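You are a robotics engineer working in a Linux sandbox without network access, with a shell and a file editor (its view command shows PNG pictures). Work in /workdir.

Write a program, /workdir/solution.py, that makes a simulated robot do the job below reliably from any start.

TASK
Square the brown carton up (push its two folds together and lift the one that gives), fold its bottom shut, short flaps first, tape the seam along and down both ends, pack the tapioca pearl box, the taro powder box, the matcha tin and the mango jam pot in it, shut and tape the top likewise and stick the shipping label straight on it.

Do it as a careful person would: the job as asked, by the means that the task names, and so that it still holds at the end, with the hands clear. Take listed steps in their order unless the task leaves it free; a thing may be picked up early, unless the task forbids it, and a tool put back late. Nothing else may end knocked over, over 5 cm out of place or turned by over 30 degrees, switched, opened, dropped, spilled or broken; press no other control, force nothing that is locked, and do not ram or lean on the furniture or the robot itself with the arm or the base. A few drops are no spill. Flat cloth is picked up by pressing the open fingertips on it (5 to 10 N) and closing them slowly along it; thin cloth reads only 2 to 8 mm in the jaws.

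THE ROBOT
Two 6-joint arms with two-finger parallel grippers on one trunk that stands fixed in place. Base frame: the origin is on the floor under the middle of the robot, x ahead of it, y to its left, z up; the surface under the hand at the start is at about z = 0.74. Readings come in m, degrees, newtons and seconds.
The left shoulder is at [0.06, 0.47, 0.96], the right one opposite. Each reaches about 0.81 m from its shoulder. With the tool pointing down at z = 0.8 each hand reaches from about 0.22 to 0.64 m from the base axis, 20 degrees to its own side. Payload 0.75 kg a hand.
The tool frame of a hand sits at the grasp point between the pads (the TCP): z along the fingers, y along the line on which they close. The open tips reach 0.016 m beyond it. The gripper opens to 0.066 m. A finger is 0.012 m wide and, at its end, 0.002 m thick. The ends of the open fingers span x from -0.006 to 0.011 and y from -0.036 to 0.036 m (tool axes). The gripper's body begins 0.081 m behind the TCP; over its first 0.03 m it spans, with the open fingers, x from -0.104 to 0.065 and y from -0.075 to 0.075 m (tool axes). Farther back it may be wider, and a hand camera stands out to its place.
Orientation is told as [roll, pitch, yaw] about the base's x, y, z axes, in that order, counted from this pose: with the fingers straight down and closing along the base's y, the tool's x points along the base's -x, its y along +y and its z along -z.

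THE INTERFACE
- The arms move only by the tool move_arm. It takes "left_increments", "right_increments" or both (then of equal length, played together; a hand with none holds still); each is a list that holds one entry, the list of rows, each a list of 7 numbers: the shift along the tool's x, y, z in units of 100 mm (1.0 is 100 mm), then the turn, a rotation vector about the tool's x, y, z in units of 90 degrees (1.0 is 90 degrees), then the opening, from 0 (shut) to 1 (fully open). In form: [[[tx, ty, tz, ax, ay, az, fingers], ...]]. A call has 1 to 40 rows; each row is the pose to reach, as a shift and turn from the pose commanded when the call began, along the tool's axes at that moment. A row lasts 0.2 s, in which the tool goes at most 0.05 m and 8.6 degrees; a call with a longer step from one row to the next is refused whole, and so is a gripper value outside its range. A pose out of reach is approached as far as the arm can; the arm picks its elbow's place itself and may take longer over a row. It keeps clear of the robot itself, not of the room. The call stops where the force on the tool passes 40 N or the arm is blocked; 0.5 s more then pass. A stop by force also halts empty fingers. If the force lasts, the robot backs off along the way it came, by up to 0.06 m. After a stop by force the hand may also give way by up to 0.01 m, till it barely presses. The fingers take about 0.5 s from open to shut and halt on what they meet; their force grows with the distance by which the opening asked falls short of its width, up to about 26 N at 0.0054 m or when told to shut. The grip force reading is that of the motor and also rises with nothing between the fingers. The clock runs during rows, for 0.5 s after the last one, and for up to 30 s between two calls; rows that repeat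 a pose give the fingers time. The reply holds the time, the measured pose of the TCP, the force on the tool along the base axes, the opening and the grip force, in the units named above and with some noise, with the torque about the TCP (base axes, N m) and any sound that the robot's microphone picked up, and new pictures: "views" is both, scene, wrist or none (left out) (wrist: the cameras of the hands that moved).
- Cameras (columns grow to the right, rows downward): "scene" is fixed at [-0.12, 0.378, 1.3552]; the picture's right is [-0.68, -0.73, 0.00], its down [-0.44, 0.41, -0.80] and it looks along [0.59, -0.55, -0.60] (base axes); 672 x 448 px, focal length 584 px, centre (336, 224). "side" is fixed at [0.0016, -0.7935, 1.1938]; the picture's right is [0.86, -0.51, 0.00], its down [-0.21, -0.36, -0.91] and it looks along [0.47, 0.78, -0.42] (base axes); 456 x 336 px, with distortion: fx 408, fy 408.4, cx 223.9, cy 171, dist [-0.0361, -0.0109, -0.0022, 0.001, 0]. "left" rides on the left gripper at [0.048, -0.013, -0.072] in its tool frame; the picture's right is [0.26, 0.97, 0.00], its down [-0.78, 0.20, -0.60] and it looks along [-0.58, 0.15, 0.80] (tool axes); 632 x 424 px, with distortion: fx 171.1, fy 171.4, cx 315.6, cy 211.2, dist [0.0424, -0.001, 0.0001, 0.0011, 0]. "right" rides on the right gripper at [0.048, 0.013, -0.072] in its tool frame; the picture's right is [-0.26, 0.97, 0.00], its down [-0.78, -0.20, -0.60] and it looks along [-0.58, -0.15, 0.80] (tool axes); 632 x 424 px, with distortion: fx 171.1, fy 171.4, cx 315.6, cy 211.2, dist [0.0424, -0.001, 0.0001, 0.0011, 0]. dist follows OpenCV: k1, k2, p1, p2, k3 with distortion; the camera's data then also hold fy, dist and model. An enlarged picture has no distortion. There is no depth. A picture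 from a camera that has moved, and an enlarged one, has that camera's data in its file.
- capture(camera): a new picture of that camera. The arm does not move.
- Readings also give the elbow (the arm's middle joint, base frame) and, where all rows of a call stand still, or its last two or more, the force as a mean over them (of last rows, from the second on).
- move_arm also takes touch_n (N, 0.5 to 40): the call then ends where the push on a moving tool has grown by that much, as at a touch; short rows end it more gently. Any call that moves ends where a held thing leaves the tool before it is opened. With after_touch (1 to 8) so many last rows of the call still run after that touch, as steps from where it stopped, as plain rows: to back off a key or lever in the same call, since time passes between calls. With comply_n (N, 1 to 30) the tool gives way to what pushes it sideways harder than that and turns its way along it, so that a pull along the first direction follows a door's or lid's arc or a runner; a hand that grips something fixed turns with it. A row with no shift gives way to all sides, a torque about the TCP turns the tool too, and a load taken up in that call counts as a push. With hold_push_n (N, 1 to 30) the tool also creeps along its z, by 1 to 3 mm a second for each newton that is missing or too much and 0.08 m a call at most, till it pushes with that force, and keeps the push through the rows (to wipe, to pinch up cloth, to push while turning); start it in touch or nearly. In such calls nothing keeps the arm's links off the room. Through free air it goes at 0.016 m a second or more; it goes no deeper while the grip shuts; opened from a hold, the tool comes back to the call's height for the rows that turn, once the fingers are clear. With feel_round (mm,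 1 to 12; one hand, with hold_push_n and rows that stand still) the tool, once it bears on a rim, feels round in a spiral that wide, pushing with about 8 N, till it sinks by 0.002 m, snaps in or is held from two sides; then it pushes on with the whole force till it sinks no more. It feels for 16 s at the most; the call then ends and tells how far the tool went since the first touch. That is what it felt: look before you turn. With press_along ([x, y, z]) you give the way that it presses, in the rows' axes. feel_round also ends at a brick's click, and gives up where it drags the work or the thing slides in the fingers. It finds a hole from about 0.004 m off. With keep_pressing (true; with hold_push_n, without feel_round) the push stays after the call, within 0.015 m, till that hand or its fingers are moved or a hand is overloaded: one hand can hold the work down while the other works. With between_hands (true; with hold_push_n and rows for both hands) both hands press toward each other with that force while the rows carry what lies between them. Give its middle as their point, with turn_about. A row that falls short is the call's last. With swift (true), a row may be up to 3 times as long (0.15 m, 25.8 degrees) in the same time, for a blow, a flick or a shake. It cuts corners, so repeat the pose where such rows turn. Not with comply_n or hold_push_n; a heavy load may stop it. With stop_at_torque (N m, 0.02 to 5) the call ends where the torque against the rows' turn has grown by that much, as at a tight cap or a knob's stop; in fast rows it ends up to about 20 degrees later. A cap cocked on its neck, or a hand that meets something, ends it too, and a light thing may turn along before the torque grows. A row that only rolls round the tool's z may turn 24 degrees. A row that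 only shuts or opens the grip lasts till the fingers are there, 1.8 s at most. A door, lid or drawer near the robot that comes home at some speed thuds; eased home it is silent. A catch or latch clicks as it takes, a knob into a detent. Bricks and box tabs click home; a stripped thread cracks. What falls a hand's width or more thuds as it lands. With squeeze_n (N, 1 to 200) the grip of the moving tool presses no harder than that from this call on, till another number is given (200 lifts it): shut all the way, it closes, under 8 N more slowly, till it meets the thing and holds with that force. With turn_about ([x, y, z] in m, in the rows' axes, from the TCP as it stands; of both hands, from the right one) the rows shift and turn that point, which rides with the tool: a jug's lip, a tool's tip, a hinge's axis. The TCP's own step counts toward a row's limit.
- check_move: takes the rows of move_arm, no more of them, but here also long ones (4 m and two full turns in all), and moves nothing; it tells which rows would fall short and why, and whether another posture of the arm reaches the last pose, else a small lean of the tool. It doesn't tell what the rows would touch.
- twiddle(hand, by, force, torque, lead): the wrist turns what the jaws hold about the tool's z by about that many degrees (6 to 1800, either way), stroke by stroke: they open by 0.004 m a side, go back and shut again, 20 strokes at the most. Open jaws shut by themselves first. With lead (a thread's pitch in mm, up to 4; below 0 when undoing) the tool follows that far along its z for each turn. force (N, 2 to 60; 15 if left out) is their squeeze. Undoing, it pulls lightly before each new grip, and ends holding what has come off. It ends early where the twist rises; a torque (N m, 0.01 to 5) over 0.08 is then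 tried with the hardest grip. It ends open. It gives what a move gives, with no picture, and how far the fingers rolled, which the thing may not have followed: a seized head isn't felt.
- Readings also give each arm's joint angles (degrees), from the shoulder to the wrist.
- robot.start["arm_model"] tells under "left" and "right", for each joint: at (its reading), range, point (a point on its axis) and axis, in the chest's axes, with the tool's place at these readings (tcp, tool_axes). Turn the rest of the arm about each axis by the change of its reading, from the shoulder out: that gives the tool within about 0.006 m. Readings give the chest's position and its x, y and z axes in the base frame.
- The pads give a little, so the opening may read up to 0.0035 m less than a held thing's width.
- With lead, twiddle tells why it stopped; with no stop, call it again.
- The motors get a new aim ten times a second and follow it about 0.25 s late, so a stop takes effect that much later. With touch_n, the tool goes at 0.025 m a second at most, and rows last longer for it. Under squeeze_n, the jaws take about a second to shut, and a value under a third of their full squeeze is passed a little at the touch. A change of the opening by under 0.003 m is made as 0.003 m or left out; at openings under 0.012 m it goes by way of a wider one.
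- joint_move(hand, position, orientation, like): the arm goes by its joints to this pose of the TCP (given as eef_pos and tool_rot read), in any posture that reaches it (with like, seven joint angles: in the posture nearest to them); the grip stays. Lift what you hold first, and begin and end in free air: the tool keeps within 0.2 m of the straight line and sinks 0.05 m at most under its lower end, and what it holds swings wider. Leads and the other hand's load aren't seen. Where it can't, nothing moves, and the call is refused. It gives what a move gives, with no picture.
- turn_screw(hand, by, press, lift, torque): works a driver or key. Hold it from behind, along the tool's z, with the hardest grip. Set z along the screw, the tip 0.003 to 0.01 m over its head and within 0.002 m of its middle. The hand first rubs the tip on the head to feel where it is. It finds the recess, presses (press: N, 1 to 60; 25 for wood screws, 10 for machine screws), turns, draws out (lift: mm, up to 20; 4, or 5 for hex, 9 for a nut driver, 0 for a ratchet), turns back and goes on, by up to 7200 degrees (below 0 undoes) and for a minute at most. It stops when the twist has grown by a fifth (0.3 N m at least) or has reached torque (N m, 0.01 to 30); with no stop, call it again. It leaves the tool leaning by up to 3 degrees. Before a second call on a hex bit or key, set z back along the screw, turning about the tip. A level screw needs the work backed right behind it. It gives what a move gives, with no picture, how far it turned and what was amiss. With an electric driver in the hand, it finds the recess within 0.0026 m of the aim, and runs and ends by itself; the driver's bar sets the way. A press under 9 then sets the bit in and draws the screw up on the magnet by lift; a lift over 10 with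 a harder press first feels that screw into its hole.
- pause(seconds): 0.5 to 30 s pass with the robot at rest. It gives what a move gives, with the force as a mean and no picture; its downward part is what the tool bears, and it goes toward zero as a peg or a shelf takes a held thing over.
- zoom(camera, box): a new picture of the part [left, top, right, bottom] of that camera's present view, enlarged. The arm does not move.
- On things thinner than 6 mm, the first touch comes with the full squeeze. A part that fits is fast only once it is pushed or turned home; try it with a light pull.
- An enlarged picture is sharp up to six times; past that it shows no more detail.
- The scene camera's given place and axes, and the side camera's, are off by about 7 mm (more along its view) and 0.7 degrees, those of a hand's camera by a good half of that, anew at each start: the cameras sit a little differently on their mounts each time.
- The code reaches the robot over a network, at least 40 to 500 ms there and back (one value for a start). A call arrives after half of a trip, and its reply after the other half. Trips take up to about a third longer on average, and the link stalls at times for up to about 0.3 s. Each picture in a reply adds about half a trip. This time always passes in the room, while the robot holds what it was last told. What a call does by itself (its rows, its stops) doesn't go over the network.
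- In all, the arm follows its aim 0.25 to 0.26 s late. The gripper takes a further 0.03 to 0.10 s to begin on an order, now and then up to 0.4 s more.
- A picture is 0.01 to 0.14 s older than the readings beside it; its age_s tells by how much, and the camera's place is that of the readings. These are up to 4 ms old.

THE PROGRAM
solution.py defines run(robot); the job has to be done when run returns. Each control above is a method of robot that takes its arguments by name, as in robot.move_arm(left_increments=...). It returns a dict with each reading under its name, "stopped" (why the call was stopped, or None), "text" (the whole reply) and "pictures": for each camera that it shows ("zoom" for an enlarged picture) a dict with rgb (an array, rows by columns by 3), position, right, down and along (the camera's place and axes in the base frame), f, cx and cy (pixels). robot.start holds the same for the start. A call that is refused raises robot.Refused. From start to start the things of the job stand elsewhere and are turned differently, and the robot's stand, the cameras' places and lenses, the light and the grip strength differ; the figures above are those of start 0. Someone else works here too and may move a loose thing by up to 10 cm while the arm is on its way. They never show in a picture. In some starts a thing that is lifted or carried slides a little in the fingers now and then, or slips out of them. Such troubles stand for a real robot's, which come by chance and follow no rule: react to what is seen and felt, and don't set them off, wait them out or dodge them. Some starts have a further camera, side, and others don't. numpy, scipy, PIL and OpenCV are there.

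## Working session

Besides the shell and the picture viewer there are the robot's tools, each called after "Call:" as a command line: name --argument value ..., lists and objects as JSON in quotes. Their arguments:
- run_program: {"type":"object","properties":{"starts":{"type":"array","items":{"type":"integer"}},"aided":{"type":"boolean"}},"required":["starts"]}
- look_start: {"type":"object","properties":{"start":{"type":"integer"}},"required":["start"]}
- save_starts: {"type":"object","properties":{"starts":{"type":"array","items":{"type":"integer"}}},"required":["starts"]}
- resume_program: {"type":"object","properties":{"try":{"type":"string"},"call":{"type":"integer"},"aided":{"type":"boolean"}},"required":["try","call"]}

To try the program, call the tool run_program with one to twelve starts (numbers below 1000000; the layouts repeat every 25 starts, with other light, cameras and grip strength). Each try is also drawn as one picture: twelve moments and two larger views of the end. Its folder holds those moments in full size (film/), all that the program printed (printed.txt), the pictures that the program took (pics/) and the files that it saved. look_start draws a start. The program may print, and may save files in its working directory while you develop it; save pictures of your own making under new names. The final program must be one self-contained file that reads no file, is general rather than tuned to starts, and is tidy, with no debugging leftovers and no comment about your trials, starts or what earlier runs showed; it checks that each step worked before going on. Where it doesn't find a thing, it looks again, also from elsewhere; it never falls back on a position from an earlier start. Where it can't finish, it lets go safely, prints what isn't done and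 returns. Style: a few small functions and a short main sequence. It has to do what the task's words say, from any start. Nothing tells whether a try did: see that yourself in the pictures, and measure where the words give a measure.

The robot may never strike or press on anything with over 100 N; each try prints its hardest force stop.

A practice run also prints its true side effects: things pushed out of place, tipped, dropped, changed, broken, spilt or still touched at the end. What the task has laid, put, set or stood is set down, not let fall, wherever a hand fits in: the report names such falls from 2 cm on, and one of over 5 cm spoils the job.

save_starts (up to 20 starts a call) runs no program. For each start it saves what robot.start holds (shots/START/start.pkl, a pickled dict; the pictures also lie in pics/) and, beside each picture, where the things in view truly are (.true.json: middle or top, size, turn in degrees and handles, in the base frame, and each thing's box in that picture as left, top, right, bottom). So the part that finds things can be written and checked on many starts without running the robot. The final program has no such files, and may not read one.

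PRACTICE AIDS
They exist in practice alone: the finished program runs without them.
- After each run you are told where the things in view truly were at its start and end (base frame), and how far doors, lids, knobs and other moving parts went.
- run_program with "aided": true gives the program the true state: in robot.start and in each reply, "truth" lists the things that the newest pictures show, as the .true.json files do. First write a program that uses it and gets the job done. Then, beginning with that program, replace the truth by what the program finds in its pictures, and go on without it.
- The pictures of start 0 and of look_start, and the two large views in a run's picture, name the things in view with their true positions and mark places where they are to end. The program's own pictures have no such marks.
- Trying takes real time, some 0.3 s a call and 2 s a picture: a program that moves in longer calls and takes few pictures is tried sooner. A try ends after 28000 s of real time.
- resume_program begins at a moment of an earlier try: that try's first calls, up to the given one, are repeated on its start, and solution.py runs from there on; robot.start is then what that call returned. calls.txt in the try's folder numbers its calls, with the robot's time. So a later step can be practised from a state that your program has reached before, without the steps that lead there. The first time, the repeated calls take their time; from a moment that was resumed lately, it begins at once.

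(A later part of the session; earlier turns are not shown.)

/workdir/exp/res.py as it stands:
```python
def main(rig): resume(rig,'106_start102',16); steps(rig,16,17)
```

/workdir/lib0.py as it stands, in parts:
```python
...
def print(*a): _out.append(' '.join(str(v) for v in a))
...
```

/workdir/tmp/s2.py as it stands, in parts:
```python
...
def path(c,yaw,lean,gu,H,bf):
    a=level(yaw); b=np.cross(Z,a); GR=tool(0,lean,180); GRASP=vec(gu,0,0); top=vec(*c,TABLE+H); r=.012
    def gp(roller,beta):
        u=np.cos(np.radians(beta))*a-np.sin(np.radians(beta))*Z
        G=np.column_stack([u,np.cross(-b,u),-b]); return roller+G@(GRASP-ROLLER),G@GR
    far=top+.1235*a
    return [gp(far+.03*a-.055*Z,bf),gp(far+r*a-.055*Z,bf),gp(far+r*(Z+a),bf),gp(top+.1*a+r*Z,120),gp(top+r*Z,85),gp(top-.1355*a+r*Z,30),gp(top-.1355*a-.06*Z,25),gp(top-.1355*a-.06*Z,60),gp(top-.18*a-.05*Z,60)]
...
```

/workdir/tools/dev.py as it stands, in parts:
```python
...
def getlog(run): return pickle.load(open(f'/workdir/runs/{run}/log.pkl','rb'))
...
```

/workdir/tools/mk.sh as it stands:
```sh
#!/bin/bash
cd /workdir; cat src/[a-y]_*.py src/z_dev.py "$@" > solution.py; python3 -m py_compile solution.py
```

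```bash
cd /workdir && cp old/final_v2.py solution.py && wc solution.py && diff -r src old/src_v9 && echo same; ls runs | tail -30
```

```text
 1905 11347 86972 solution.py
same
118_start24
118_start3
118_start310
118_start6
118_start7
118_start9
119_start1
119_start16
119_start3
119_start9
120_start14
120_start19
120_start2
120_start8
121_start400
121_start402
121_start404
121_start405
121_start408
121_start412
121_start413
121_start414
121_start416
121_start418
121_start421
121_start423
122_start400
122_start413
122_start414
122_start416
```

```bash
cd /workdir && cat src/e_flaps.py; sed -n 1,80p runs/122_start414/out.txt
```

```text
# ---------------------------------------------------------------- the carton's flaps

def fold_short_flap(rig, rim, end, depth):
    """Pinch the flap and turn it, which can't skew the carton; then crease it with one finger."""
    arm, upright = rig.right, tool(90, 29)
    hinge = vec(end * LENGTH / 2, 0.03, -CARD)

    def bend(angle):
        return turn(Y, -end * angle)

    def pinch(angle, reach=0.056):
        return rim.pose(hinge + bend(angle) @ vec(end * CARD / 2, 0, reach), bend(angle) @ upright)

    def press(angle, lean=0, width=0.048):
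        tips = hinge + bend(angle) @ vec(end * CARD, 0, 0.056) - bend(lean) @ X * end * width / 2
        return rim.pose(tips, bend(lean) @ upright, width / OPEN)

    rig.travel(arm, *pinch(0, 0.11)[:2], 1)
    rig.move({arm: [pinch(0)]}, step=0.012)
    if end in rig.bent:
        rig.go(arm, grip=0)
    else:
        pinch_flaps(rig, arm)
    for angles in ((8, 16, 24), (32, 40, 48, 56)):
        rig.move({arm: [pinch(angle) for angle in angles]}, step=0.015)
        rig.note('trail', round(arm.trail() * 1e3, 1))
        if arm.trail() > 0.016:
            raise Failed('a short flap is caught')
        rig.bent.add(end)
    arm.push = rim.axes @ bend(60) @ X * -end * 4
    rig.move({arm: [pinch(57)] + [press(56 + 18 * t ** 0.7, 56 * (1 - t), 0.01 + 0.038 * min(1, 1.3 * t))
                                  for t in np.arange(1, 13) / 12]})
    arm.push = -5 * Z
    rig.move({arm: [press(angle) for angle in np.linspace(84, depth, 7)]}, step=0.012)
    rig.call('pause', seconds=12)
    arm.push = 0 * Z
    rig.move({arm: [press(angle) for angle in np.linspace(depth - 14, 62, 5)]})
    rig.go(arm, arm.aim[0] + 0.1 * Z)


def fold_short_flaps(rig, rim, depth):
    """The left hand bears on the edge of a long flap, so that the carton stays where it is. It draws that flap
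    a little outward, out of the short flaps' way."""
    pos, rot, _ = rim.pose(vec(0, 0.064, FLAP + 0.0065), tool(-80, 85))
    rig.travel(rig.left, pos + 0.03 * Z, rot, 1)
    rig.go(rig.left, pos, step=0.01)
    rig.left.push = -14 * Z
    rig.move({rig.left: [(pos, None, None), (pos + rim.axes @ Y * 0.006, None, None)]})
    for end in (-1, 1):
        fold_short_flap(rig, rim, end, depth)
    rig.left.push = 0 * Z
    rig.go(rig.left, pos + 0.03 * Z)


def on_flap(side, angle, gap=CARD, reach=0.06):
    """A point on the outside of the left (1) or right (-1) long flap."""
    return side * WIDTH / 2 * Y + turn(X, side * angle) @ vec(0, side * gap, reach)


def pinch_long(rim, angle, reach=0.054):
    return rim.pose(on_flap(1, angle, CARD / 2, reach) - 0.085 * X, turn(X, angle) @ tool(0, 50, 180))


def hold_short_flaps(rig, rim):
    """Short flaps that stand a little high jam the long ones. So the right fingers spread between them and bear
    down, while the left hand turns its long flap over them."""
    left, right = rig.arms

    def wedge(height, grip):
        return rim.pose(vec(0, -0.001, height), tool(90, 12), grip)

    rig.travel(left, *pinch_long(rim, 0, FLAP + 0.02)[:2], 1)
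    rig.move({left: [pinch_long(rim, 0)]}, step=0.012)
    pinch_flaps(rig, left)
    rig.travel(right, *wedge(0.11, 0.5))
    rig.move({right: [wedge(0.012, 0.5)]}, step=0.015)
    rig.go(right, grip=1)
    rig.move({right: [wedge(-0.017, 1)]}, step=0.008)
    rig.move({left: [pinch_long(rim, angle) for angle in range(12, 53, 10)]}, step=0.012)
    rig.go(right, grip=0.5)
    rig.move({right: [wedge(0.11, 0.5)]})


def fold_long_flaps(rig, rim, pinched):
    """The left hand may have its flap pinched. It ends astride the seam, holding both flaps shut."""
    left, right = rig.arms

    def on_right(*point):
        return rim.pose(on_flap(-1, *point) - 0.01 * X, tool(90, 25), 1)

    def astride(angle, gap=CARD, height=0.0):
        rot = tool(-40, 40)
        return rim.pose(on_flap(1, angle, gap) + vec(-0.055, 0, height) - OPEN / 2 * rot[:, 1], rot, 1)

    rig.travel(right, *on_right(0, 0.03))
    rig.move({right: [on_right(0)]}, step=0.008)
    for angle, other in ((20, 52), (40, 52), (55, 45), (75, 35), (88, 30)):
        right.push = rim.axes @ turn(X, -angle) @ Y * (7.5 if pinched else angle / 12)
        left.push = -right.push * (X + Y) * pinched
        rig.move({left: [pinch_long(rim, other) if pinched else (None, None, None)], right: [on_right(angle)]},
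                 step=0.008)
    left.push, right.push = 0 * Z, -14 * Z
    rig.move({left: [(None, None, None)], right: [on_right(90)]})
    rig.release([left], 0.6, 0.07)
    rig.travel(left, *astride(30, 0.02, 0.05))
    rig.move({left: [astride(30, 0.02)]}, step=0.012)
    for angle in (40, 55, 70, 80, 90):
        left.push = rim.axes @ turn(X, angle) @ Y * -6
        rig.move({left: [astride(angle)]}, step=0.01)
    right.push = 0 * Z
    height = bear_down(rig, left, 18) + TABLE - rim.centre[2] - CARD
    rig.note('astride', round(height * 1e3, 1))
    if abs(height) > 0.012:
        raise Failed('the long flaps are not shut')
    rig.move({right: [on_right(90, 0.05, 0.01)]})
== 0 survey at call 0
[54] flat [342.2 -71.8  10.7] share 0.90
[54] tapioc 346 202 4 sh 0.77 e 3 0 0  
[54] taro p 418 121 163 sh 0.71 e 2 0 -1  
[54] matcha 394 293 0 sh 0.99 e 2 1 0  
[54] mango  492 291 0 sh 0.81 e 2 1 0  
[54] label 550 142 -3 sh 0.73 e 2 0 0  
[54] tape g 368 -499 33 sh 0.71 e 3 -1 0  
== 1 make_room at call 54
[57] tape g 367 -500 32 sh 0.77 e 2 -2 -1  
[64] tape g 373 -643 -1 sh 0.71 e 0 0 -1  
[64] goal [ 450. -220.  -24.]
== 2 open_carton at call 64
[70] carton 342 -72 11 sh 0.93 e 2 0 0  
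[81] carton 452 -225 -25 sh 0.99 e 4 -2 0  
[91] in [ 3.7 -5.1  2.8] 1.9
[104] agrees [ 459.5 -225.   -24.3   29.9   -2.2   -0.9    0.3   -1.6   -0.5   -1.    -2.7    0. ] share 0.76
== 3 stand_sleeve at call 113
[119] carton 460 -221 -24 53 sh 0.91 e 4 -2 0 rw=52 
== 4 square_up at call 127
[133] carton 359 -144 -39 62 sh 0.97 e 2 -1 -1 rw=62 
[160] carton 341 -160 -38 90 sh 0.98 e 3 -1 0  
== 5 fold_short at call 160
[166] carton 342 -161 -38 90 sh 0.98 e 3 -1 0  
[173] trail 7.3
[174] trail 6.0
[176] STOP stopped in row 6 (right hand): the force on the tool passed its limit at 40 N (the readings are from after the < attempt fold_short fold_short_flaps fold_short_flap move
[176] RETRY Failed('an arm was stopped')
[220] round tape gun [ 374.6 -643.9   -0.2] share 0.92
[220] round tapioca pearl box [346.  201.6   3.4] share 0.77
[220] round taro powder box [417.9 120.4 162.8] share 0.69
[220] round matcha tin [394.  292.6  -0. ] share 0.91
[220] round mango jam pot [491.7 290.6   0. ] share 0.79
[226] carton 349 -161 -37 91 sh 0.96 e 2 -1 -1 rbf=38 
[233] trail 1.7
[234] trail 2.1
[243] trail 1.5
[244] trail 1.5
== 6 seal at call 250
[256] carton 351 -162 -37 92 sh 0.98 e 3 -2 -1 lbf=84 rbf=83 
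[284] astride 2.4
[303] carton 351 -160 -36 91 sh 0.93 e 3 -2 0  TOUR
[306] tape g 373 -645 0 sh 0.70 e 1 -2 0  
[311] grasp [ 0.4 -1.2 -0.1  1.  -1.9  0.4] share 0.70
[314] grasp [ 2.   0.9  0.8 -0.4 -5.  -0.6] share 0.66
[332] TEXT heard: snap
== 7 put_gun_down at call 333
[341] tape g 369 -643 -1 sh 0.72 e 1 -1 0  
== 8 lay_on_end at call 341
[347] carton 351 -159 -36 90 sh 0.96 e 2 -2 0  
== 9 stand_carton at call 367
[373] carton 398 -176 -11 90 sh 0.98 e 3 -2 89  
== 10 centre at call 380
[386] carton 348 -198 -26 92 sh 0.98 e 2 0 -1  
== 11 pack at call 386
[392] carton 348 -199 -27 92 sh 0.98 e 2 0 -2  
[392] plan tapioca pearl box left (180, 0, 0, 0, 0) [320.  15.  30.] (180, 0, 0, 0, 0, 0)
[396] tapioc 346 202 4 sh 1.00 e 3 0 0  
[407] tapioc 319 16 211 sh 1.00 e 2 1 0  
[411] tapioc 319 14 211 sh 1.00 e 2 -1 0  
[423] inside tapioca pearl box [ 413.9 -193.4  -24.6] share 0.94
== 12 pack at call 423
[429] carton 348 -199 -26 92 sh 0.98 e 2 0 -1  
[429] plan taro powder box left (180, 15, 0, 0, 0) [300.  30.  30.] (180, 15, 0, 0, 0, 0)
[433] taro p 418 121 163 sh 1.00 e 2 0 -1  
[444] taro p 299 29 210 sh 1.00 e 2 1 0  
[448] taro p 299 28 210 sh 0.97 e 2 0 0  
[452] STOP stopped in row 4 (right hand): the held thing left the tool; the commanded pose is now the measured one < pack fetch pick go move
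[452] RETRY Failed('an arm was stopped')
[493] round tape gun [ 371.  -643.    -0.5] share 0.88
[493] round taro powder box [304.1  34.4 208.9] share 0.86
[493] round matcha tin [393.9 292.6  -0. ] share 0.92
[493] round mango jam pot [491.5 290.3   0. ] share 0.73
[499] carton 348 -199 -26 92 sh 0.98 e 1 0 -1  
[504] taro p 303 35 209 sh 1.00 e 2 0 0  
[516] inside taro powder box [ 378.3 -258.   -27.6] share 0.99
== 13 pack at call 516
[522] carton 348 -199 -26 91 sh 0.98 e 2 -1 -1  
[522] plan matcha tin left (345, 0, 0, 0, 0) [280.  30.   0.] (345, 0, 0, 0, 0, 0)
[526] matcha 393 293 0 sh 1.00 e 1 1 0  
```

```bash
cd /workdir && sed -n 160,180p runs/122_start414/calls.txt | cut -c1-260; ls runs/122_start414/pics | head -80; cat tools/dev.py; cat tools/res.sh
```

```text
160 408.6 s capture
161 409.9 s move_arm
162 410.8 s move_arm
163 412.2 s pause
164 412.5 s capture
165 413.9 s pause
166 414.2 s capture
167 421.5 s move_arm
168 422.8 s move_arm
169 424.0 s move_arm
170 429.0 s move_arm
171 430.8 s move_arm
172 432.1 s move_arm
173 434.9 s move_arm
174 438.1 s move_arm
175 441.5 s move_arm
176 443.4 s move_arm
177 444.8 s move_arm
178 446.4 s move_arm
179 447.4 s move_arm
180 448.4 s move_arm
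000_left.json
000_left.png
000_right.json
000_right.png
000_scene.json
000_scene.png
000_side.json
000_side.png
006_left.json
006_left.png
010_left.json
010_left.png
016_left.json
016_left.png
020_left.json
020_left.png
024_left.json
024_left.png
028_left.json
028_left.png
033_left.json
033_left.png
038_left.json
038_left.png
043_right.json
043_right.png
047_right.json
047_right.png
051_right.json
051_right.png
055_right.json
055_right.png
059_right.json
059_right.png
063_right.json
063_right.png
067_right.json
067_right.png
071_right.json
071_right.png
077_right.json
077_right.png
085_right.json
085_right.png
090_left.json
090_left.png
092_right.json
092_right.png
103_left.json
103_left.png
105_right.json
105_right.png
129_left.json
129_left.png
131_right.json
131_right.png
147_left.json
147_left.png
149_right.json
149_right.png
163_left.json
163_left.png
165_right.json
165_right.png
193_left.json
193_left.png
196_right.json
196_right.png
200_left.json
200_left.png
202_right.json
202_right.png
224_left.json
224_left.png
227_left.json
227_left.png
232_left.json
232_left.png
235_left.json
235_left.png
import sys,glob,pickle,json
src=''.join(open(f).read() for f in sorted(glob.glob('/workdir/src/[a-y]_*.py')))
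exec(compile(src,'src','exec'))
np.set_printoptions(precision=3, suppress=True, linewidth=200)
def getlog(run): return pickle.load(open(f'/workdir/runs/{run}/log.pkl','rb'))
def loadpic(f):
    c=json.load(open(f.replace('.png','.json')))
    for k in('position','right','down','along'): c[k]=np.array(c[k])
    c['rgb']=cv2.imread(f)[...,::-1].copy(); return c
import types
_m=sys.modules['devplace']=types.ModuleType('devplace'); _m.Place=Place
def marks(run): return pickle.load(open(f'/workdir/runs/{run}/marks.pkl','rb'))
def mkrig(run,k):
    arms,rest,truth=[m for m in marks(run) if m[0]==k][0][2]
    rig=Rig.__new__(Rig); rig.__dict__.update(rest); rig.truth=truth; rig.note=print
    for s in arms: a=Arm.__new__(Arm); a.__dict__.update(arms[s]); setattr(rig,s,a)
    rig.arms=rig.left,rig.right; return rig
KO=np.array([(-.005,0,-.161,.051),(-.099,0,-.11,.031),(0,.027,-.019,.044),(0,-.027,-.019,.044),(0,.032,-.079,.057),(0,-.032,-.079,.057)])
def ko(pos,rot):
    p=pos+KO[:,:3]@rot.T; o=np.stack([p[:,0]-.167,p[:,2]-.823],-1)
    return np.linalg.norm(np.maximum(o,0),axis=-1)+np.minimum(o.max(-1),0)-KO[:,3]
#!/bin/bash
# res.sh RUN K [LAST]: build a solution that resumes at step K; prints the call number
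cd /workdir; echo "def main(rig): resume(rig,'$1',$2); steps(rig,$2,${3:-99})" > exp/res.py; tools/mk.sh exp/res.py
python3 - <<E
import pickle,sys,types
m=sys.modules['devplace']=types.ModuleType('devplace'); m.Place=type('Place',(),{})
print('call',[n for k,n,_ in pickle.load(open('runs/$1/marks.pkl','rb')) if k==$2])
E
```

```bash
cd /workdir && cat src/a_motion.py
```

```text
import re
from contextlib import suppress
from itertools import pairwise, product

import cv2
import numpy as np
from scipy.ndimage import (binary_closing, binary_opening, distance_transform_edt, gaussian_filter1d,
                           map_coordinates, uniform_filter1d)
from scipy.spatial.transform import Rotation

X, Y, Z = np.eye(3)
TABLE = 0.74
DOWN = np.diag([-1.0, 1.0, -1.0])       # fingers straight down, closing along y
TIP = 0.016                             # from the grasp point to the fingertips
OPEN = 0.066


class Failed(Exception):
    """A step did not work."""


# ---------------------------------------------------------------- geometry

def vec(*v):
    return np.array(v, float)


def unit(v):
    return np.asarray(v, float) / np.linalg.norm(v)


def wrap(degrees, period=360):
    return (degrees + period / 2) % period - period / 2


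def turn(axis, degrees):
    a = np.radians(degrees)
    k = np.array([[0, -axis[2], axis[1]], [axis[2], 0, -axis[0]], [-axis[1], axis[0], 0]])
    return np.eye(3) + np.sin(a) * k + (1 - np.cos(a)) * k @ k


def rotvec(rot):
    return Rotation.from_matrix(rot).as_rotvec()


def rotmat(v):
    return Rotation.from_rotvec(v).as_matrix()


def heading(v):
    return np.degrees(np.arctan2(v[1], v[0]))


def level(azimuth):
    return turn(Z, azimuth)[:, 0]


def tool(azimuth, lean=0.0, roll=0.0):
    """Fingers leaning from straight down toward an azimuth; at roll 0 the camera is underneath."""
    return turn(Z, azimuth) @ turn(Y, -lean) @ DOWN @ turn(Z, roll)


def between(starts, ends, step):
    """Even steps from each start pose to its end pose; a radian of turn counts as 0.25 m."""
    legs = [(p0, r0, p1 - p0, rotvec(r1 @ r0.T)) for (p0, r0), (p1, r1) in zip(starts, ends)]
    length = max(max(np.linalg.norm(shift), 0.25 * np.linalg.norm(spin)) for *_, shift, spin in legs)
    count = max(1, int(np.ceil(length / step)))
    return [[(pos + t * shift, rotmat(t * spin) @ rot) for pos, rot, shift, spin in legs]
            for t in np.arange(1, count + 1) / count]


# ---------------------------------------------------------------- arms

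SHOULDER = {'left': vec(0.06, 0.47, 0.96), 'right': vec(0.06, -0.47, 0.96)}
UPPER, KINK, FORE, HAND = 0.3059, 11.31, 0.3, 0.1997
LIMITS = np.array([[-175, 175], [-104, 70], [20, 178], [-175, 175], [5, 126], [-175, 175]])
FLANGE = np.array([[0, 0, 1], [0, 1, 0], [-1, 0, 0.0]])
DROOP = vec(0, 0.15, 0.09, 0.2, 0.2, 0)             # degrees per N m of the arm's weight
STIFFNESS = vec(1.2, 5.5, 5.5, 1.2, 1.2, 0.15)       # N m per degree
FRICTION = vec(0.14, 0.8, 0.5, 0.3, 0.3, 0.2)       # degrees by which a joint stops short
LEVERS = np.radians([0.3, 0.3, 0.25, 0.15, 0.15, 0.15])     # metres of travel per degree, roughly
GRIPPER = [(0, -0.055, -0.085, 0.026), (0, 0, -0.09, 0.034), (0, 0.055, -0.085, 0.026), (0.05, 0, -0.075, 0.022),
           (-0.085, 0, -0.105, 0.032), (-0.045, 0, -0.125, 0.025), (0, 0, -0.14, 0.036)]
FINGER = [(0.002, 0.009, 0.007), (0.007, -0.012, 0.012), (0.015, -0.042, 0.02)]
HULL = np.array([(0, 0, -0.171, 0.047), (-0.096, 0, -0.115, 0.037), (0.045, 0, -0.086, 0.036),
                 (0, 0.042, -0.081, 0.051), (0, -0.042, -0.081, 0.051), (0, 0.028, -0.018, 0.04),
                 (0, -0.028, -0.018, 0.04)])        # the hand as the robot sees it when it keeps clear of its stand


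def chain(side, q):
    """Forward kinematics: points and axes of the joints, and the tool's position and axes."""
    s = -1 if side == 'left' else 1
    waist = turn(Z, s * q[0])
    elbow = SHOULDER[side] + UPPER * (waist @ turn(Y, q[1] + KINK))[:, 2]
    fore = waist @ turn(Y, q[1] + q[2] - 90) @ turn(X, s * q[3])
    wrist = elbow + FORE * fore[:, 0]
    hand = fore @ turn(Y, q[4]) @ turn(X, s * q[5])
    points = np.array([SHOULDER[side], SHOULDER[side], elbow, wrist, wrist, wrist])
    axes = np.array([s * Z, waist[:, 1], waist[:, 1], s * fore[:, 0], fore[:, 1], s * hand[:, 0]])
    return points, axes, wrist + HAND * hand[:, 0], hand @ FLANGE


def posture(side, pos, rot):
    """Inverse kinematics, with the arm stretched if the pose is too far."""
    s = -1 if side == 'left' else 1
    w = pos - HAND * rot[:, 2] - SHOULDER[side]
    d = np.clip(np.linalg.norm(w), 0.02, UPPER + FORE)
    lift = np.arccos(min(1, (UPPER ** 2 + d * d - FORE ** 2) / (2 * UPPER * d)))
    q1 = np.degrees(np.arctan2(np.hypot(w[0], w[1]), w[2]) - lift) - KINK
    q2 = np.degrees(np.arccos(min(1, (d * d - UPPER ** 2 - FORE ** 2) / (2 * UPPER * FORE)))) + KINK
    m = (turn(Z, heading(w)) @ turn(Y, q1 + q2 - 90)).T @ rot @ FLANGE.T
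    q3, q4, q5 = np.degrees([np.arctan2(m[1, 0], -m[2, 0]), np.arccos(np.clip(m[0, 0], -1, 1)),
                             np.arctan2(m[0, 1], m[0, 2])])
    return vec(s * heading(w), q1, q2, s * q3, q4, s * q5)


def margin(q):
    """Degrees left to the nearest end of a joint's range."""
    return min((q - LIMITS[:, 0]).min(), (LIMITS[:, 1] - q).min())


def weight_torques(side, q):
    points, axes, _, rot = chain(side, q)
    shoulder, elbow, wrist = points[1:4]
    masses = [(0.8, 0.3 * shoulder + 0.7 * elbow, 1), (0.73, 0.38 * elbow + 0.62 * wrist, 2),
              (0.87, wrist + 0.1 * rot[:, 2] - 0.017 * rot[:, 0], 5)]
    return sum((np.cross(c - points, -9.8 * m * Z) * axes).sum(1) * (np.arange(6) <= last)
               for m, c, last in masses)


def balls(side, q, width, load=()):
    """The forearm, the hand and its load as balls: rows of x, y, z, radius."""
    points, _, pos, rot = chain(side, q)
    fingers = [(0, s * (width / 2 + out), z, r) for s in (-1, 1) for out, z, r in FINGER]
    hand = np.array(GRIPPER + fingers + list(load))
    hand[:, :3] = pos + hand[:, :3] @ rot.T
    return np.vstack([hand, np.column_stack([np.linspace(points[2], points[3], 7), np.full(7, 0.04)])])


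def box(centre, axes, size):
    return np.asarray(centre, float), axes, np.asarray(size) / 2


FIXTURES = [box((0.5, 0, TABLE - 0.1), np.eye(3), (2, 3, 0.2)),         # the table
            box((0, 0, 0.66), np.eye(3), (0.34, 1.24, 0.38)),           # the robot's stand
            box((0.9, -0.2, 0.88), np.eye(3), (0.4, 0.7, 0.28))]        # the back of the table, with the leaflet
NOTHING = np.array([[9.0, 9, 9, 0]])


class Room:
    """Boxes and balls to keep clear of."""

    def __init__(self, boxes, others=NOTHING):
        self.centres, self.axes, self.halves = map(np.array, zip(*boxes))
        self.others = others

    def clearance(self, own):
        over = np.abs(np.einsum('bkj,kji->bki', own[:, None, :3] - self.centres, self.axes)) - self.halves
        to_boxes = np.linalg.norm(np.maximum(over, 0), axis=2) + np.minimum(over.max(2), 0)
        to_others = np.linalg.norm(own[:, None, :3] - self.others[:, :3], axis=2) - self.others[:, 3]
        return (np.minimum(to_boxes.min(1), to_others.min(1)) - own[:, 3]).min()


GUARDED = Room([box((0, 0, 0.6), np.eye(3), (0.326, 1.3, 0.452))])


def route(clearance, start, goal):
    """Joint angles along a short way that keeps clear, by way of up to two random postures."""
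    def steps(corners):
        return np.vstack([np.linspace(a, b, 2 + int(np.abs(b - a) @ LEVERS / 0.035))[1:]
                          for a, b in zip(corners, corners[1:])])

    def free(way):
        ends = [(start, clearance(start)), (goal, clearance(goal))]
        return all(clearance(q) > min(0.03, *(c - 0.003 + 0.15 * np.abs(q - end) @ LEVERS for end, c in ends))
                   for q in way[random.permutation(len(way))])

    if margin(goal) < 0:
        raise Failed('a pose is out of reach')
    random = np.random.default_rng(0)
    if free(steps([start, goal])):
        return steps([start, goal])
    for spread in (8, 14, 20, 30, 45):
        ways = []
        for count in (1, 2) * 120:
            vias = [start + (goal - start) * t + spread * (random.normal(size=6) - vec(0, 0.7, 0.3, 0, 0, 0))
                    for t in np.sort(random.random(count))]
            if min(map(margin, vias)) > 8:
                ways.append(steps([start, *vias, goal]))
        for way in sorted(ways, key=len):
            if free(way):
                return way
    raise Failed('there is no free way for an arm')


class Arm:
    """One arm. Its poses are true poses: the joints' offsets, droop and friction are allowed for."""

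    def __init__(self, side, reading):
        self.side = side
        self.base = np.zeros(3)             # true minus given place of its shoulder, in mm
        self.offset = np.zeros(6)           # true minus read joint angles
        self.mount = np.zeros(6)            # true minus given camera pose: mm and degrees in the tool's axes
        self.table = None                   # the table's colour in its camera
        self.slack = np.zeros(6)            # the way in which each joint moved last
        self.unload()
        self.read(reading)
        self.grip = 1.0
        self.lost = False                   # whether the pose last commanded is uncertain
        self.restart()

    def unload(self):
        self.load = []                      # balls round the thing in the hand
        self.weight = 0.0, np.zeros(3)      # its weight and its middle, in the tool's axes
        self.point = TIP * Z                # where the tool pushes, in its own axes
        self.source = None                  # the pose at which the thing was picked up

    def read(self, reading):
        self.q = np.delete(reading[self.side + '_joint angles'], 2)
        self.width = reading[self.side + '_width']

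    def tool_at(self, q):
        pos, rot = chain(self.side, q)[2:]
        return pos + self.base / 1000, rot

    def joints_for(self, pos, rot):
        return posture(self.side, pos - self.base / 1000, rot)

    def pose(self):
        return self.tool_at(self.q + self.offset)

    def tips(self):
        pos, rot = self.pose()
        return pos + TIP * rot[:, 2]

    def trail(self):
        """How far the tool is from its aim."""
        return np.linalg.norm(self.pose()[0] - self.aim[0])

    def balls(self, q=None, grip=None):
        own = balls(self.side, self.aim_q if q is None else q, max(self.width, OPEN * (grip or 0)), self.load)
        return own + np.r_[self.base / 1000, 0]

    def restart(self):
        """Go on from where the arm is."""
        self.push = np.zeros(3)             # the force that the tool is to exert
        self.aim = self.pose()
        self.aim_q = self.q + self.offset
        self.sent = self.command(self.aim_q, self.push)

    def command(self, q, push):
        points, axes, pos, rot = chain(self.side, q)
        weight, middle = self.weight
        torques = sum((np.cross(pos + rot @ at - points, force) * axes).sum(1)
                      for at, force in ((self.point, push), (middle, weight * Z)))
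        motor = (q - self.offset - DROOP * weight_torques(self.side, q) + FRICTION * self.slack
                 + torques / STIFFNESS)
        return chain(self.side, motor)[2:]

    def leeway(self, q, push=0 * Z):
        """How far the command stays from the zone that the robot keeps free round its stand."""
        pos, rot = self.command(q, push)
        return GUARDED.clearance(np.column_stack([pos + HULL[:, :3] @ rot.T, HULL[:, 3]]))

    def advance(self, pos, rot):
        """Make a pose the aim and give the command that leads there."""
        q = self.joints_for(pos, rot)
        self.slack = np.clip(self.slack + wrap(q - self.aim_q) / 0.4, -1, 1)
        self.aim, self.aim_q = (pos, rot), q
        return self.command(q, self.push)


class Rig:
    """The robot: moves its arms and takes pictures."""

    def __init__(self, robot):
        self.robot = robot
        self.left, self.right = Arm('left', robot.start), Arm('right', robot.start)
        self.arms = self.left, self.right
        self.places = {}                    # name: where it was seen last
        self.things = {}                    # name: boxes that the arms keep clear of
        self.packed = []                    # the goods that are in the carton
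        self.bent = set()                   # the upper flaps that have been bent: 'long', near (-1) and far (1)
        self.top = True                     # a map of the table top
        self.spare = None                   # a map of the room that there is on it

    def call(self, name, **arguments):
        reply = getattr(self.robot, name)(**arguments)
        if 'left_width' in reply:
            self.left.read(reply)
            self.right.read(reply)
        return reply

    def other(self, arm):
        return self.left if arm is self.right else self.right

    def boxes(self, *without):
        return [b for name, boxes in self.things.items() if name not in without for b in boxes]

    def ease(self, arm, poses, *without):
        """From 0 to 1, how well the arm can take these poses; below 0 it can't."""
        postures = [arm.joints_for(*pose[:2]) for pose in poses]
        joints = (min(map(margin, postures)) - 3) / 25
        if joints < 0:
            return joints
        hand = np.vstack([arm.balls(q, 1) for q in postures])
        gap = min(Room(FIXTURES[2:] + self.boxes(*without)).clearance(hand),
                  (hand[:len(GRIPPER)] @ (0, 0, 1, -1)).min() - TABLE)
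        return min(1, joints, arm.leeway(postures[0]) / 0.02, (gap + 0.002) / 0.017)

    def anchor(self, arm):
        """Moves are told relative to the last command; one absolute move makes that command known again."""
        pos, rot = arm.sent
        try:
            self.call('joint_move', hand=arm.side, position=pos.tolist(), like=np.insert(arm.q, 2, 0).tolist(),
                      orientation=Rotation.from_matrix(rot @ DOWN.T).as_euler('xyz', degrees=True).tolist())
            arm.lost = False
        except self.robot.Refused:
            pass

    def travel(self, arm, pos, rot, grip=None, **options):
        """Go through free air, round the things that are known."""
        if arm.lost:
            self.anchor(arm)
        room = Room(FIXTURES + self.boxes(), self.other(arm).balls())
        way = route(lambda q: room.clearance(arm.balls(q, grip)), arm.aim_q, arm.joints_for(pos, rot))
        return self.move({arm: [(*arm.tool_at(q), grip) for q in way]}, step=0.035, **options)

    def move(self, paths, step=0.025, **options):
        """Follow {arm: [(position, axes, opening), ...]}; None keeps a value. Gives the last reply."""
        arms = list(paths)
        rows = [[arm.sent + (arm.grip,) for arm in arms]]
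        for goals in zip(*paths.values()):
            ends = []
            for arm, (pos, rot, grip) in zip(arms, goals):
                ends.append((arm.aim[0] if pos is None else pos, arm.aim[1] if rot is None else rot))
                arm.grip = arm.grip if grip is None else grip
            for poses in between([arm.aim for arm in arms], ends, step):
                commands = [arm.advance(*pose) for arm, pose in zip(arms, poses)]
                rows += [[pose + (arm.grip,) for arm, pose in zip(arms, part)]
                         for part in between([row[:2] for row in rows[-1]], commands, 0.035)]
        for first in range(1, len(rows), 40):
            increments = {}
            for arm, part in zip(arms, zip(*rows[first:first + 40])):
                pos, rot = arm.sent
                increments[arm.side + '_increments'] = [[
                    [*(rot.T @ (p - pos) * 10).tolist(), *(rotvec(rot.T @ r) * 2 / np.pi).tolist(), float(g)]
                    for p, r, g in part]]
                arm.sent = part[-1][:2]
            reply = self.call('move_arm', **increments, **options)
            self.judge(reply)
        return reply

    def judge(self, reply):
        short = [(float(m), float(d)) for m, d in re.findall(r'short by ([\d.]+) m and ([\d.]+) deg', reply['text'])]
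        for arm in self.arms:
            arm.lost |= bool(reply['stopped'] or short)
            if reply['stopped']:
                arm.restart()
                arm.sent = chain(arm.side, arm.q)[2:]
        if reply['stopped'] or any(m > 0.012 or d > 8 for m, d in short):
            raise Failed('an arm was stopped' if reply['stopped'] else 'a pose is out of reach')

    def go(self, arm, pos=None, rot=None, grip=None, **options):
        return self.move({arm: [(pos, rot, grip)]}, **options)

    def release(self, arms, opening, lift):
        self.move({arm: [(None, None, opening)] for arm in arms})
        self.move({arm: [(arm.aim[0] + lift * Z, None, None)] for arm in arms})
```

```bash
cd /workdir && cat src/z_dev.py | head -120; python3 - <<'E'
import sys; sys.path.insert(0,'tools')
from dev import *
L=getlog('122_start414')
print(type(L), len(L), type(L[0]))
x=L[170]
print(x if not isinstance(x,(tuple,list,dict)) else (list(x.keys()) if isinstance(x,dict) else [type(a) for a in x]))
E
```

```text
# ---- DEV
import pickle, traceback, os, time, copy
np.set_printoptions(precision=3, suppress=True, linewidth=200)
LOG=[]; _out=[]; TRUTH={}; MARKS=[]; FINDS=[]
def log(*a): _out.append(' '.join(str(v) for v in a))
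LOW={}; _adv=Arm.advance
def _advance(self,pos,rot):
    r=_adv(self,pos,rot); m=np.minimum(self.aim_q-LIMITS[:,0],LIMITS[:,1]-self.aim_q); lw=self.leeway(self.aim_q,self.push); o=LOW.get(self.side,(999,0,9))
    LOW[self.side]=(*((m.min(),m.argmin()) if m.min()<o[0] else o[:2]),min(lw,o[2])); return r
Arm.advance=_advance
_read=Arm.read
def _devread(self,r): _read(self,r); self.force=np.array(r[self.side+'_wrist_force'])
Arm.read=_devread
_call=Rig.call
def _note(r):
    for t in r.get('truth') or []: TRUTH[t['name'].replace('brown carton ','')]=t
def _devcall(self,name,**k):
    self.n+=1
    try: r=_call(self,name,**k)
    except self.robot.Refused as e: log(f'[{self.n}] REFUSED',name,str(e)[:150]); raise
    _note(r)
    low=dict(LOW); LOW.clear()
    LOG.append(dict(low=low,site=[(f.name,f.lineno) for f in traceback.extract_stack()[-9:-1]],n=self.n,name=name,args=k,reply={a:b for a,b in r.items() if a!='pictures'},arms={a.side:dict(a.__dict__) for a in self.arms}))
    if r.get('stopped'): log(f'[{self.n}] STOP',r['stopped'][:110],'<',' '.join(f.name for f in traceback.extract_stack()[-6:-1]))
    for l in r['text'].split('\n'):
        if ':' not in l or any(w in l for w in('sound','heard','short','held','left the')):
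            if name not in('zoom','capture') and l!=r.get('stopped') and set(l[7:].split(', '))!={'rip'}: log(f'[{self.n}] TEXT',l[:160])
    return r
Rig.call=_devcall
Rig.note=lambda s,*a:log(f'[{s.n}]',*(f'{v.numbers.round(1)} share {v.share:.2f}' if isinstance(v,Model) else v for v in a))
def show(rig,tag,*arms):
    for a in arms:
        p,R=a.pose()
        log(f'[{rig.n}] {tag} {a.side[0]}',np.round(p,3),'err',np.round((p-a.aim[0])*1e3).astype(int),np.round(np.degrees(rotvec(R@a.aim[1].T)),1),'F',a.force,'w',a.width,'q',np.round(a.q).astype(int))
def flaps():
    return ' '.join(''.join(w[0] for w in k.split())+f"={t['now']:.0f}" for k,t in sorted(TRUTH.items()) if 'now' in t and min(abs(t['now']),abs(t['now']-90))>2.5 and k not in('left wall','back wall'))
def angles(tag=""): log('   ',tag,flaps(),'| C',TRUTH['brown carton']['centre'],TRUTH['brown carton']['yaw'],TRUTH['brown carton']['tilt'])
def snap(rig,cam='scene'): return rig.call('capture',camera=cam)
def truth_of(name):
    T=TRUTH
    if name=='carton':
        f=vec(*T['brown carton']['centre'])
        if f[2]<.75: return vec(*f[:2]*1e3,T['brown carton']['yaw']+90)
        c=(f+vec(*T['back wall']['centre']))/2; return vec(*c[:2]*1e3,T['brown carton']['yaw'])
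    if name=='tape gun': t=T['red tape gun']; return vec(*(vec(*t['handles'][0])+.0054*level(t['yaw']))[:2]*1e3,t['yaw'])
    if name=='upturned gun': t=T['red tape gun']; return vec(*(vec(*t['handles'][0])-.0696*level(t['yaw']))[:2]*1e3,t['yaw'])
    if name=='gun on edge': t=T['red tape gun']; return vec(*(vec(*t['handles'][0])-.045*level(t['yaw']))[:2]*1e3,t['yaw'])
    if name=='label': t=T['shipping label']; return vec(*vec(*t['centre'][:2])*1e3,t['yaw']+90)
    t=T[name.split(' on its')[0]]; return vec(*vec(*t['centre'][:2])*1e3,t['yaw'] if 'box' in name else 0)
_find=find
def find(rig,name,model,yaws,views,arms):
    n0=model.numbers.copy(); t0=time.process_time(); k0=rig.n
    try: return _find(rig,name,model,yaws,views,arms)
    finally:
        try: e=model.numbers[:3]-truth_of(name); e[2]=wrap(e[2],180); e=e.round(1)
        except Exception: e=''
        log(f'[{rig.n}] {name[:6]}',*model.numbers[:4].round().astype(int),'sh %.2f'%model.share,'e',*(np.round(e).astype(int) if len(e) else ''),flaps() if name=='carton' else '','TOUR' if rig.n>k0 else '')
def mark(rig,k):
    MARKS.append((k,rig.n,copy.deepcopy(({a.side:a.__dict__ for a in rig.arms},{key:v for key,v in rig.__dict__.items() if key not in('robot','left','right','arms','move')},TRUTH))))
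def resume(rig,run,k):
    marks=pickle.load(open(f'/workdir/runs/{run}/marks.pkl','rb')); MARKS.extend(m for m in marks if m[0]<k)
    _,n,(arms,rest,truth)=[m for m in marks if m[0]==k][0]
    for a in rig.arms: a.__dict__.update(arms[a.side])
    rig.__dict__.update(rest); TRUTH.update(truth)
    if rig.spare is not None and rig.spare.shape!=grid(*AREA,0).shape[:2]: rig.spare=np.pad(rig.spare,((0,0),(grid(*AREA,0).shape[1]-rig.spare.shape[1],0)))
def steps(rig,first=0,last=99):
    for k,(_,step,*args) in enumerate(STEPS):
        if first<=k<=last:
            mark(rig,k); log(f'== {k} {step.__name__} at call {rig.n}'); attempt(rig,step,*args)
    mark(rig,last+1); log(f'== end at call {rig.n}')
def run(robot):
    import sys,types
    m=sys.modules['devplace']=types.ModuleType('devplace'); m.Place=Place; Place.__module__='devplace'
    rig=Rig(robot); rig.n=0; _note(robot.start)
    try: main(rig)
    except Exception as e: log('FAIL',repr(e),' > '.join(f'{f.name}:{f.lineno}' for f in traceback.extract_tb(e.__traceback__)[3:]))
    finally:
        open('out.txt','w').write('\n'.join(_out)+'\n'); pickle.dump(LOG,open('log.pkl','wb')); pickle.dump(MARKS,open('marks.pkl','wb'))
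def zoomat(rig,cam,P,half,pic=None):
    pic=pic or snap(rig,cam)['pictures'][cam]
    H,W=pic['rgb'].shape[:2]; u,v=project(pic,P); hv=half*H/W
    l=np.clip(u-half,0,W-2*half); t=np.clip(v-hv,0,H-2*hv)
    rig.call('zoom',camera=cam,box=[int(x) for x in(l,t,l+2*half,t+2*hv)]); return pic
def watch(rig,cam='scene'):
    move=rig.move
    def m(paths,**k):
        r=move(paths,**k); snap(rig,cam)
        log(f'[{rig.n}]',sys._getframe(1).f_code.co_name[:12],truth_of('carton').round(),flaps(),'|',*(f"{a.side[0]}{np.round((a.pose()[0]-a.aim[0])*1e3).astype(int)}" for a in paths)); return r
    rig.move=m
import sys
<class 'list'> 822 <class 'dict'>
['low', 'site', 'n', 'name', 'args', 'reply', 'arms']
```

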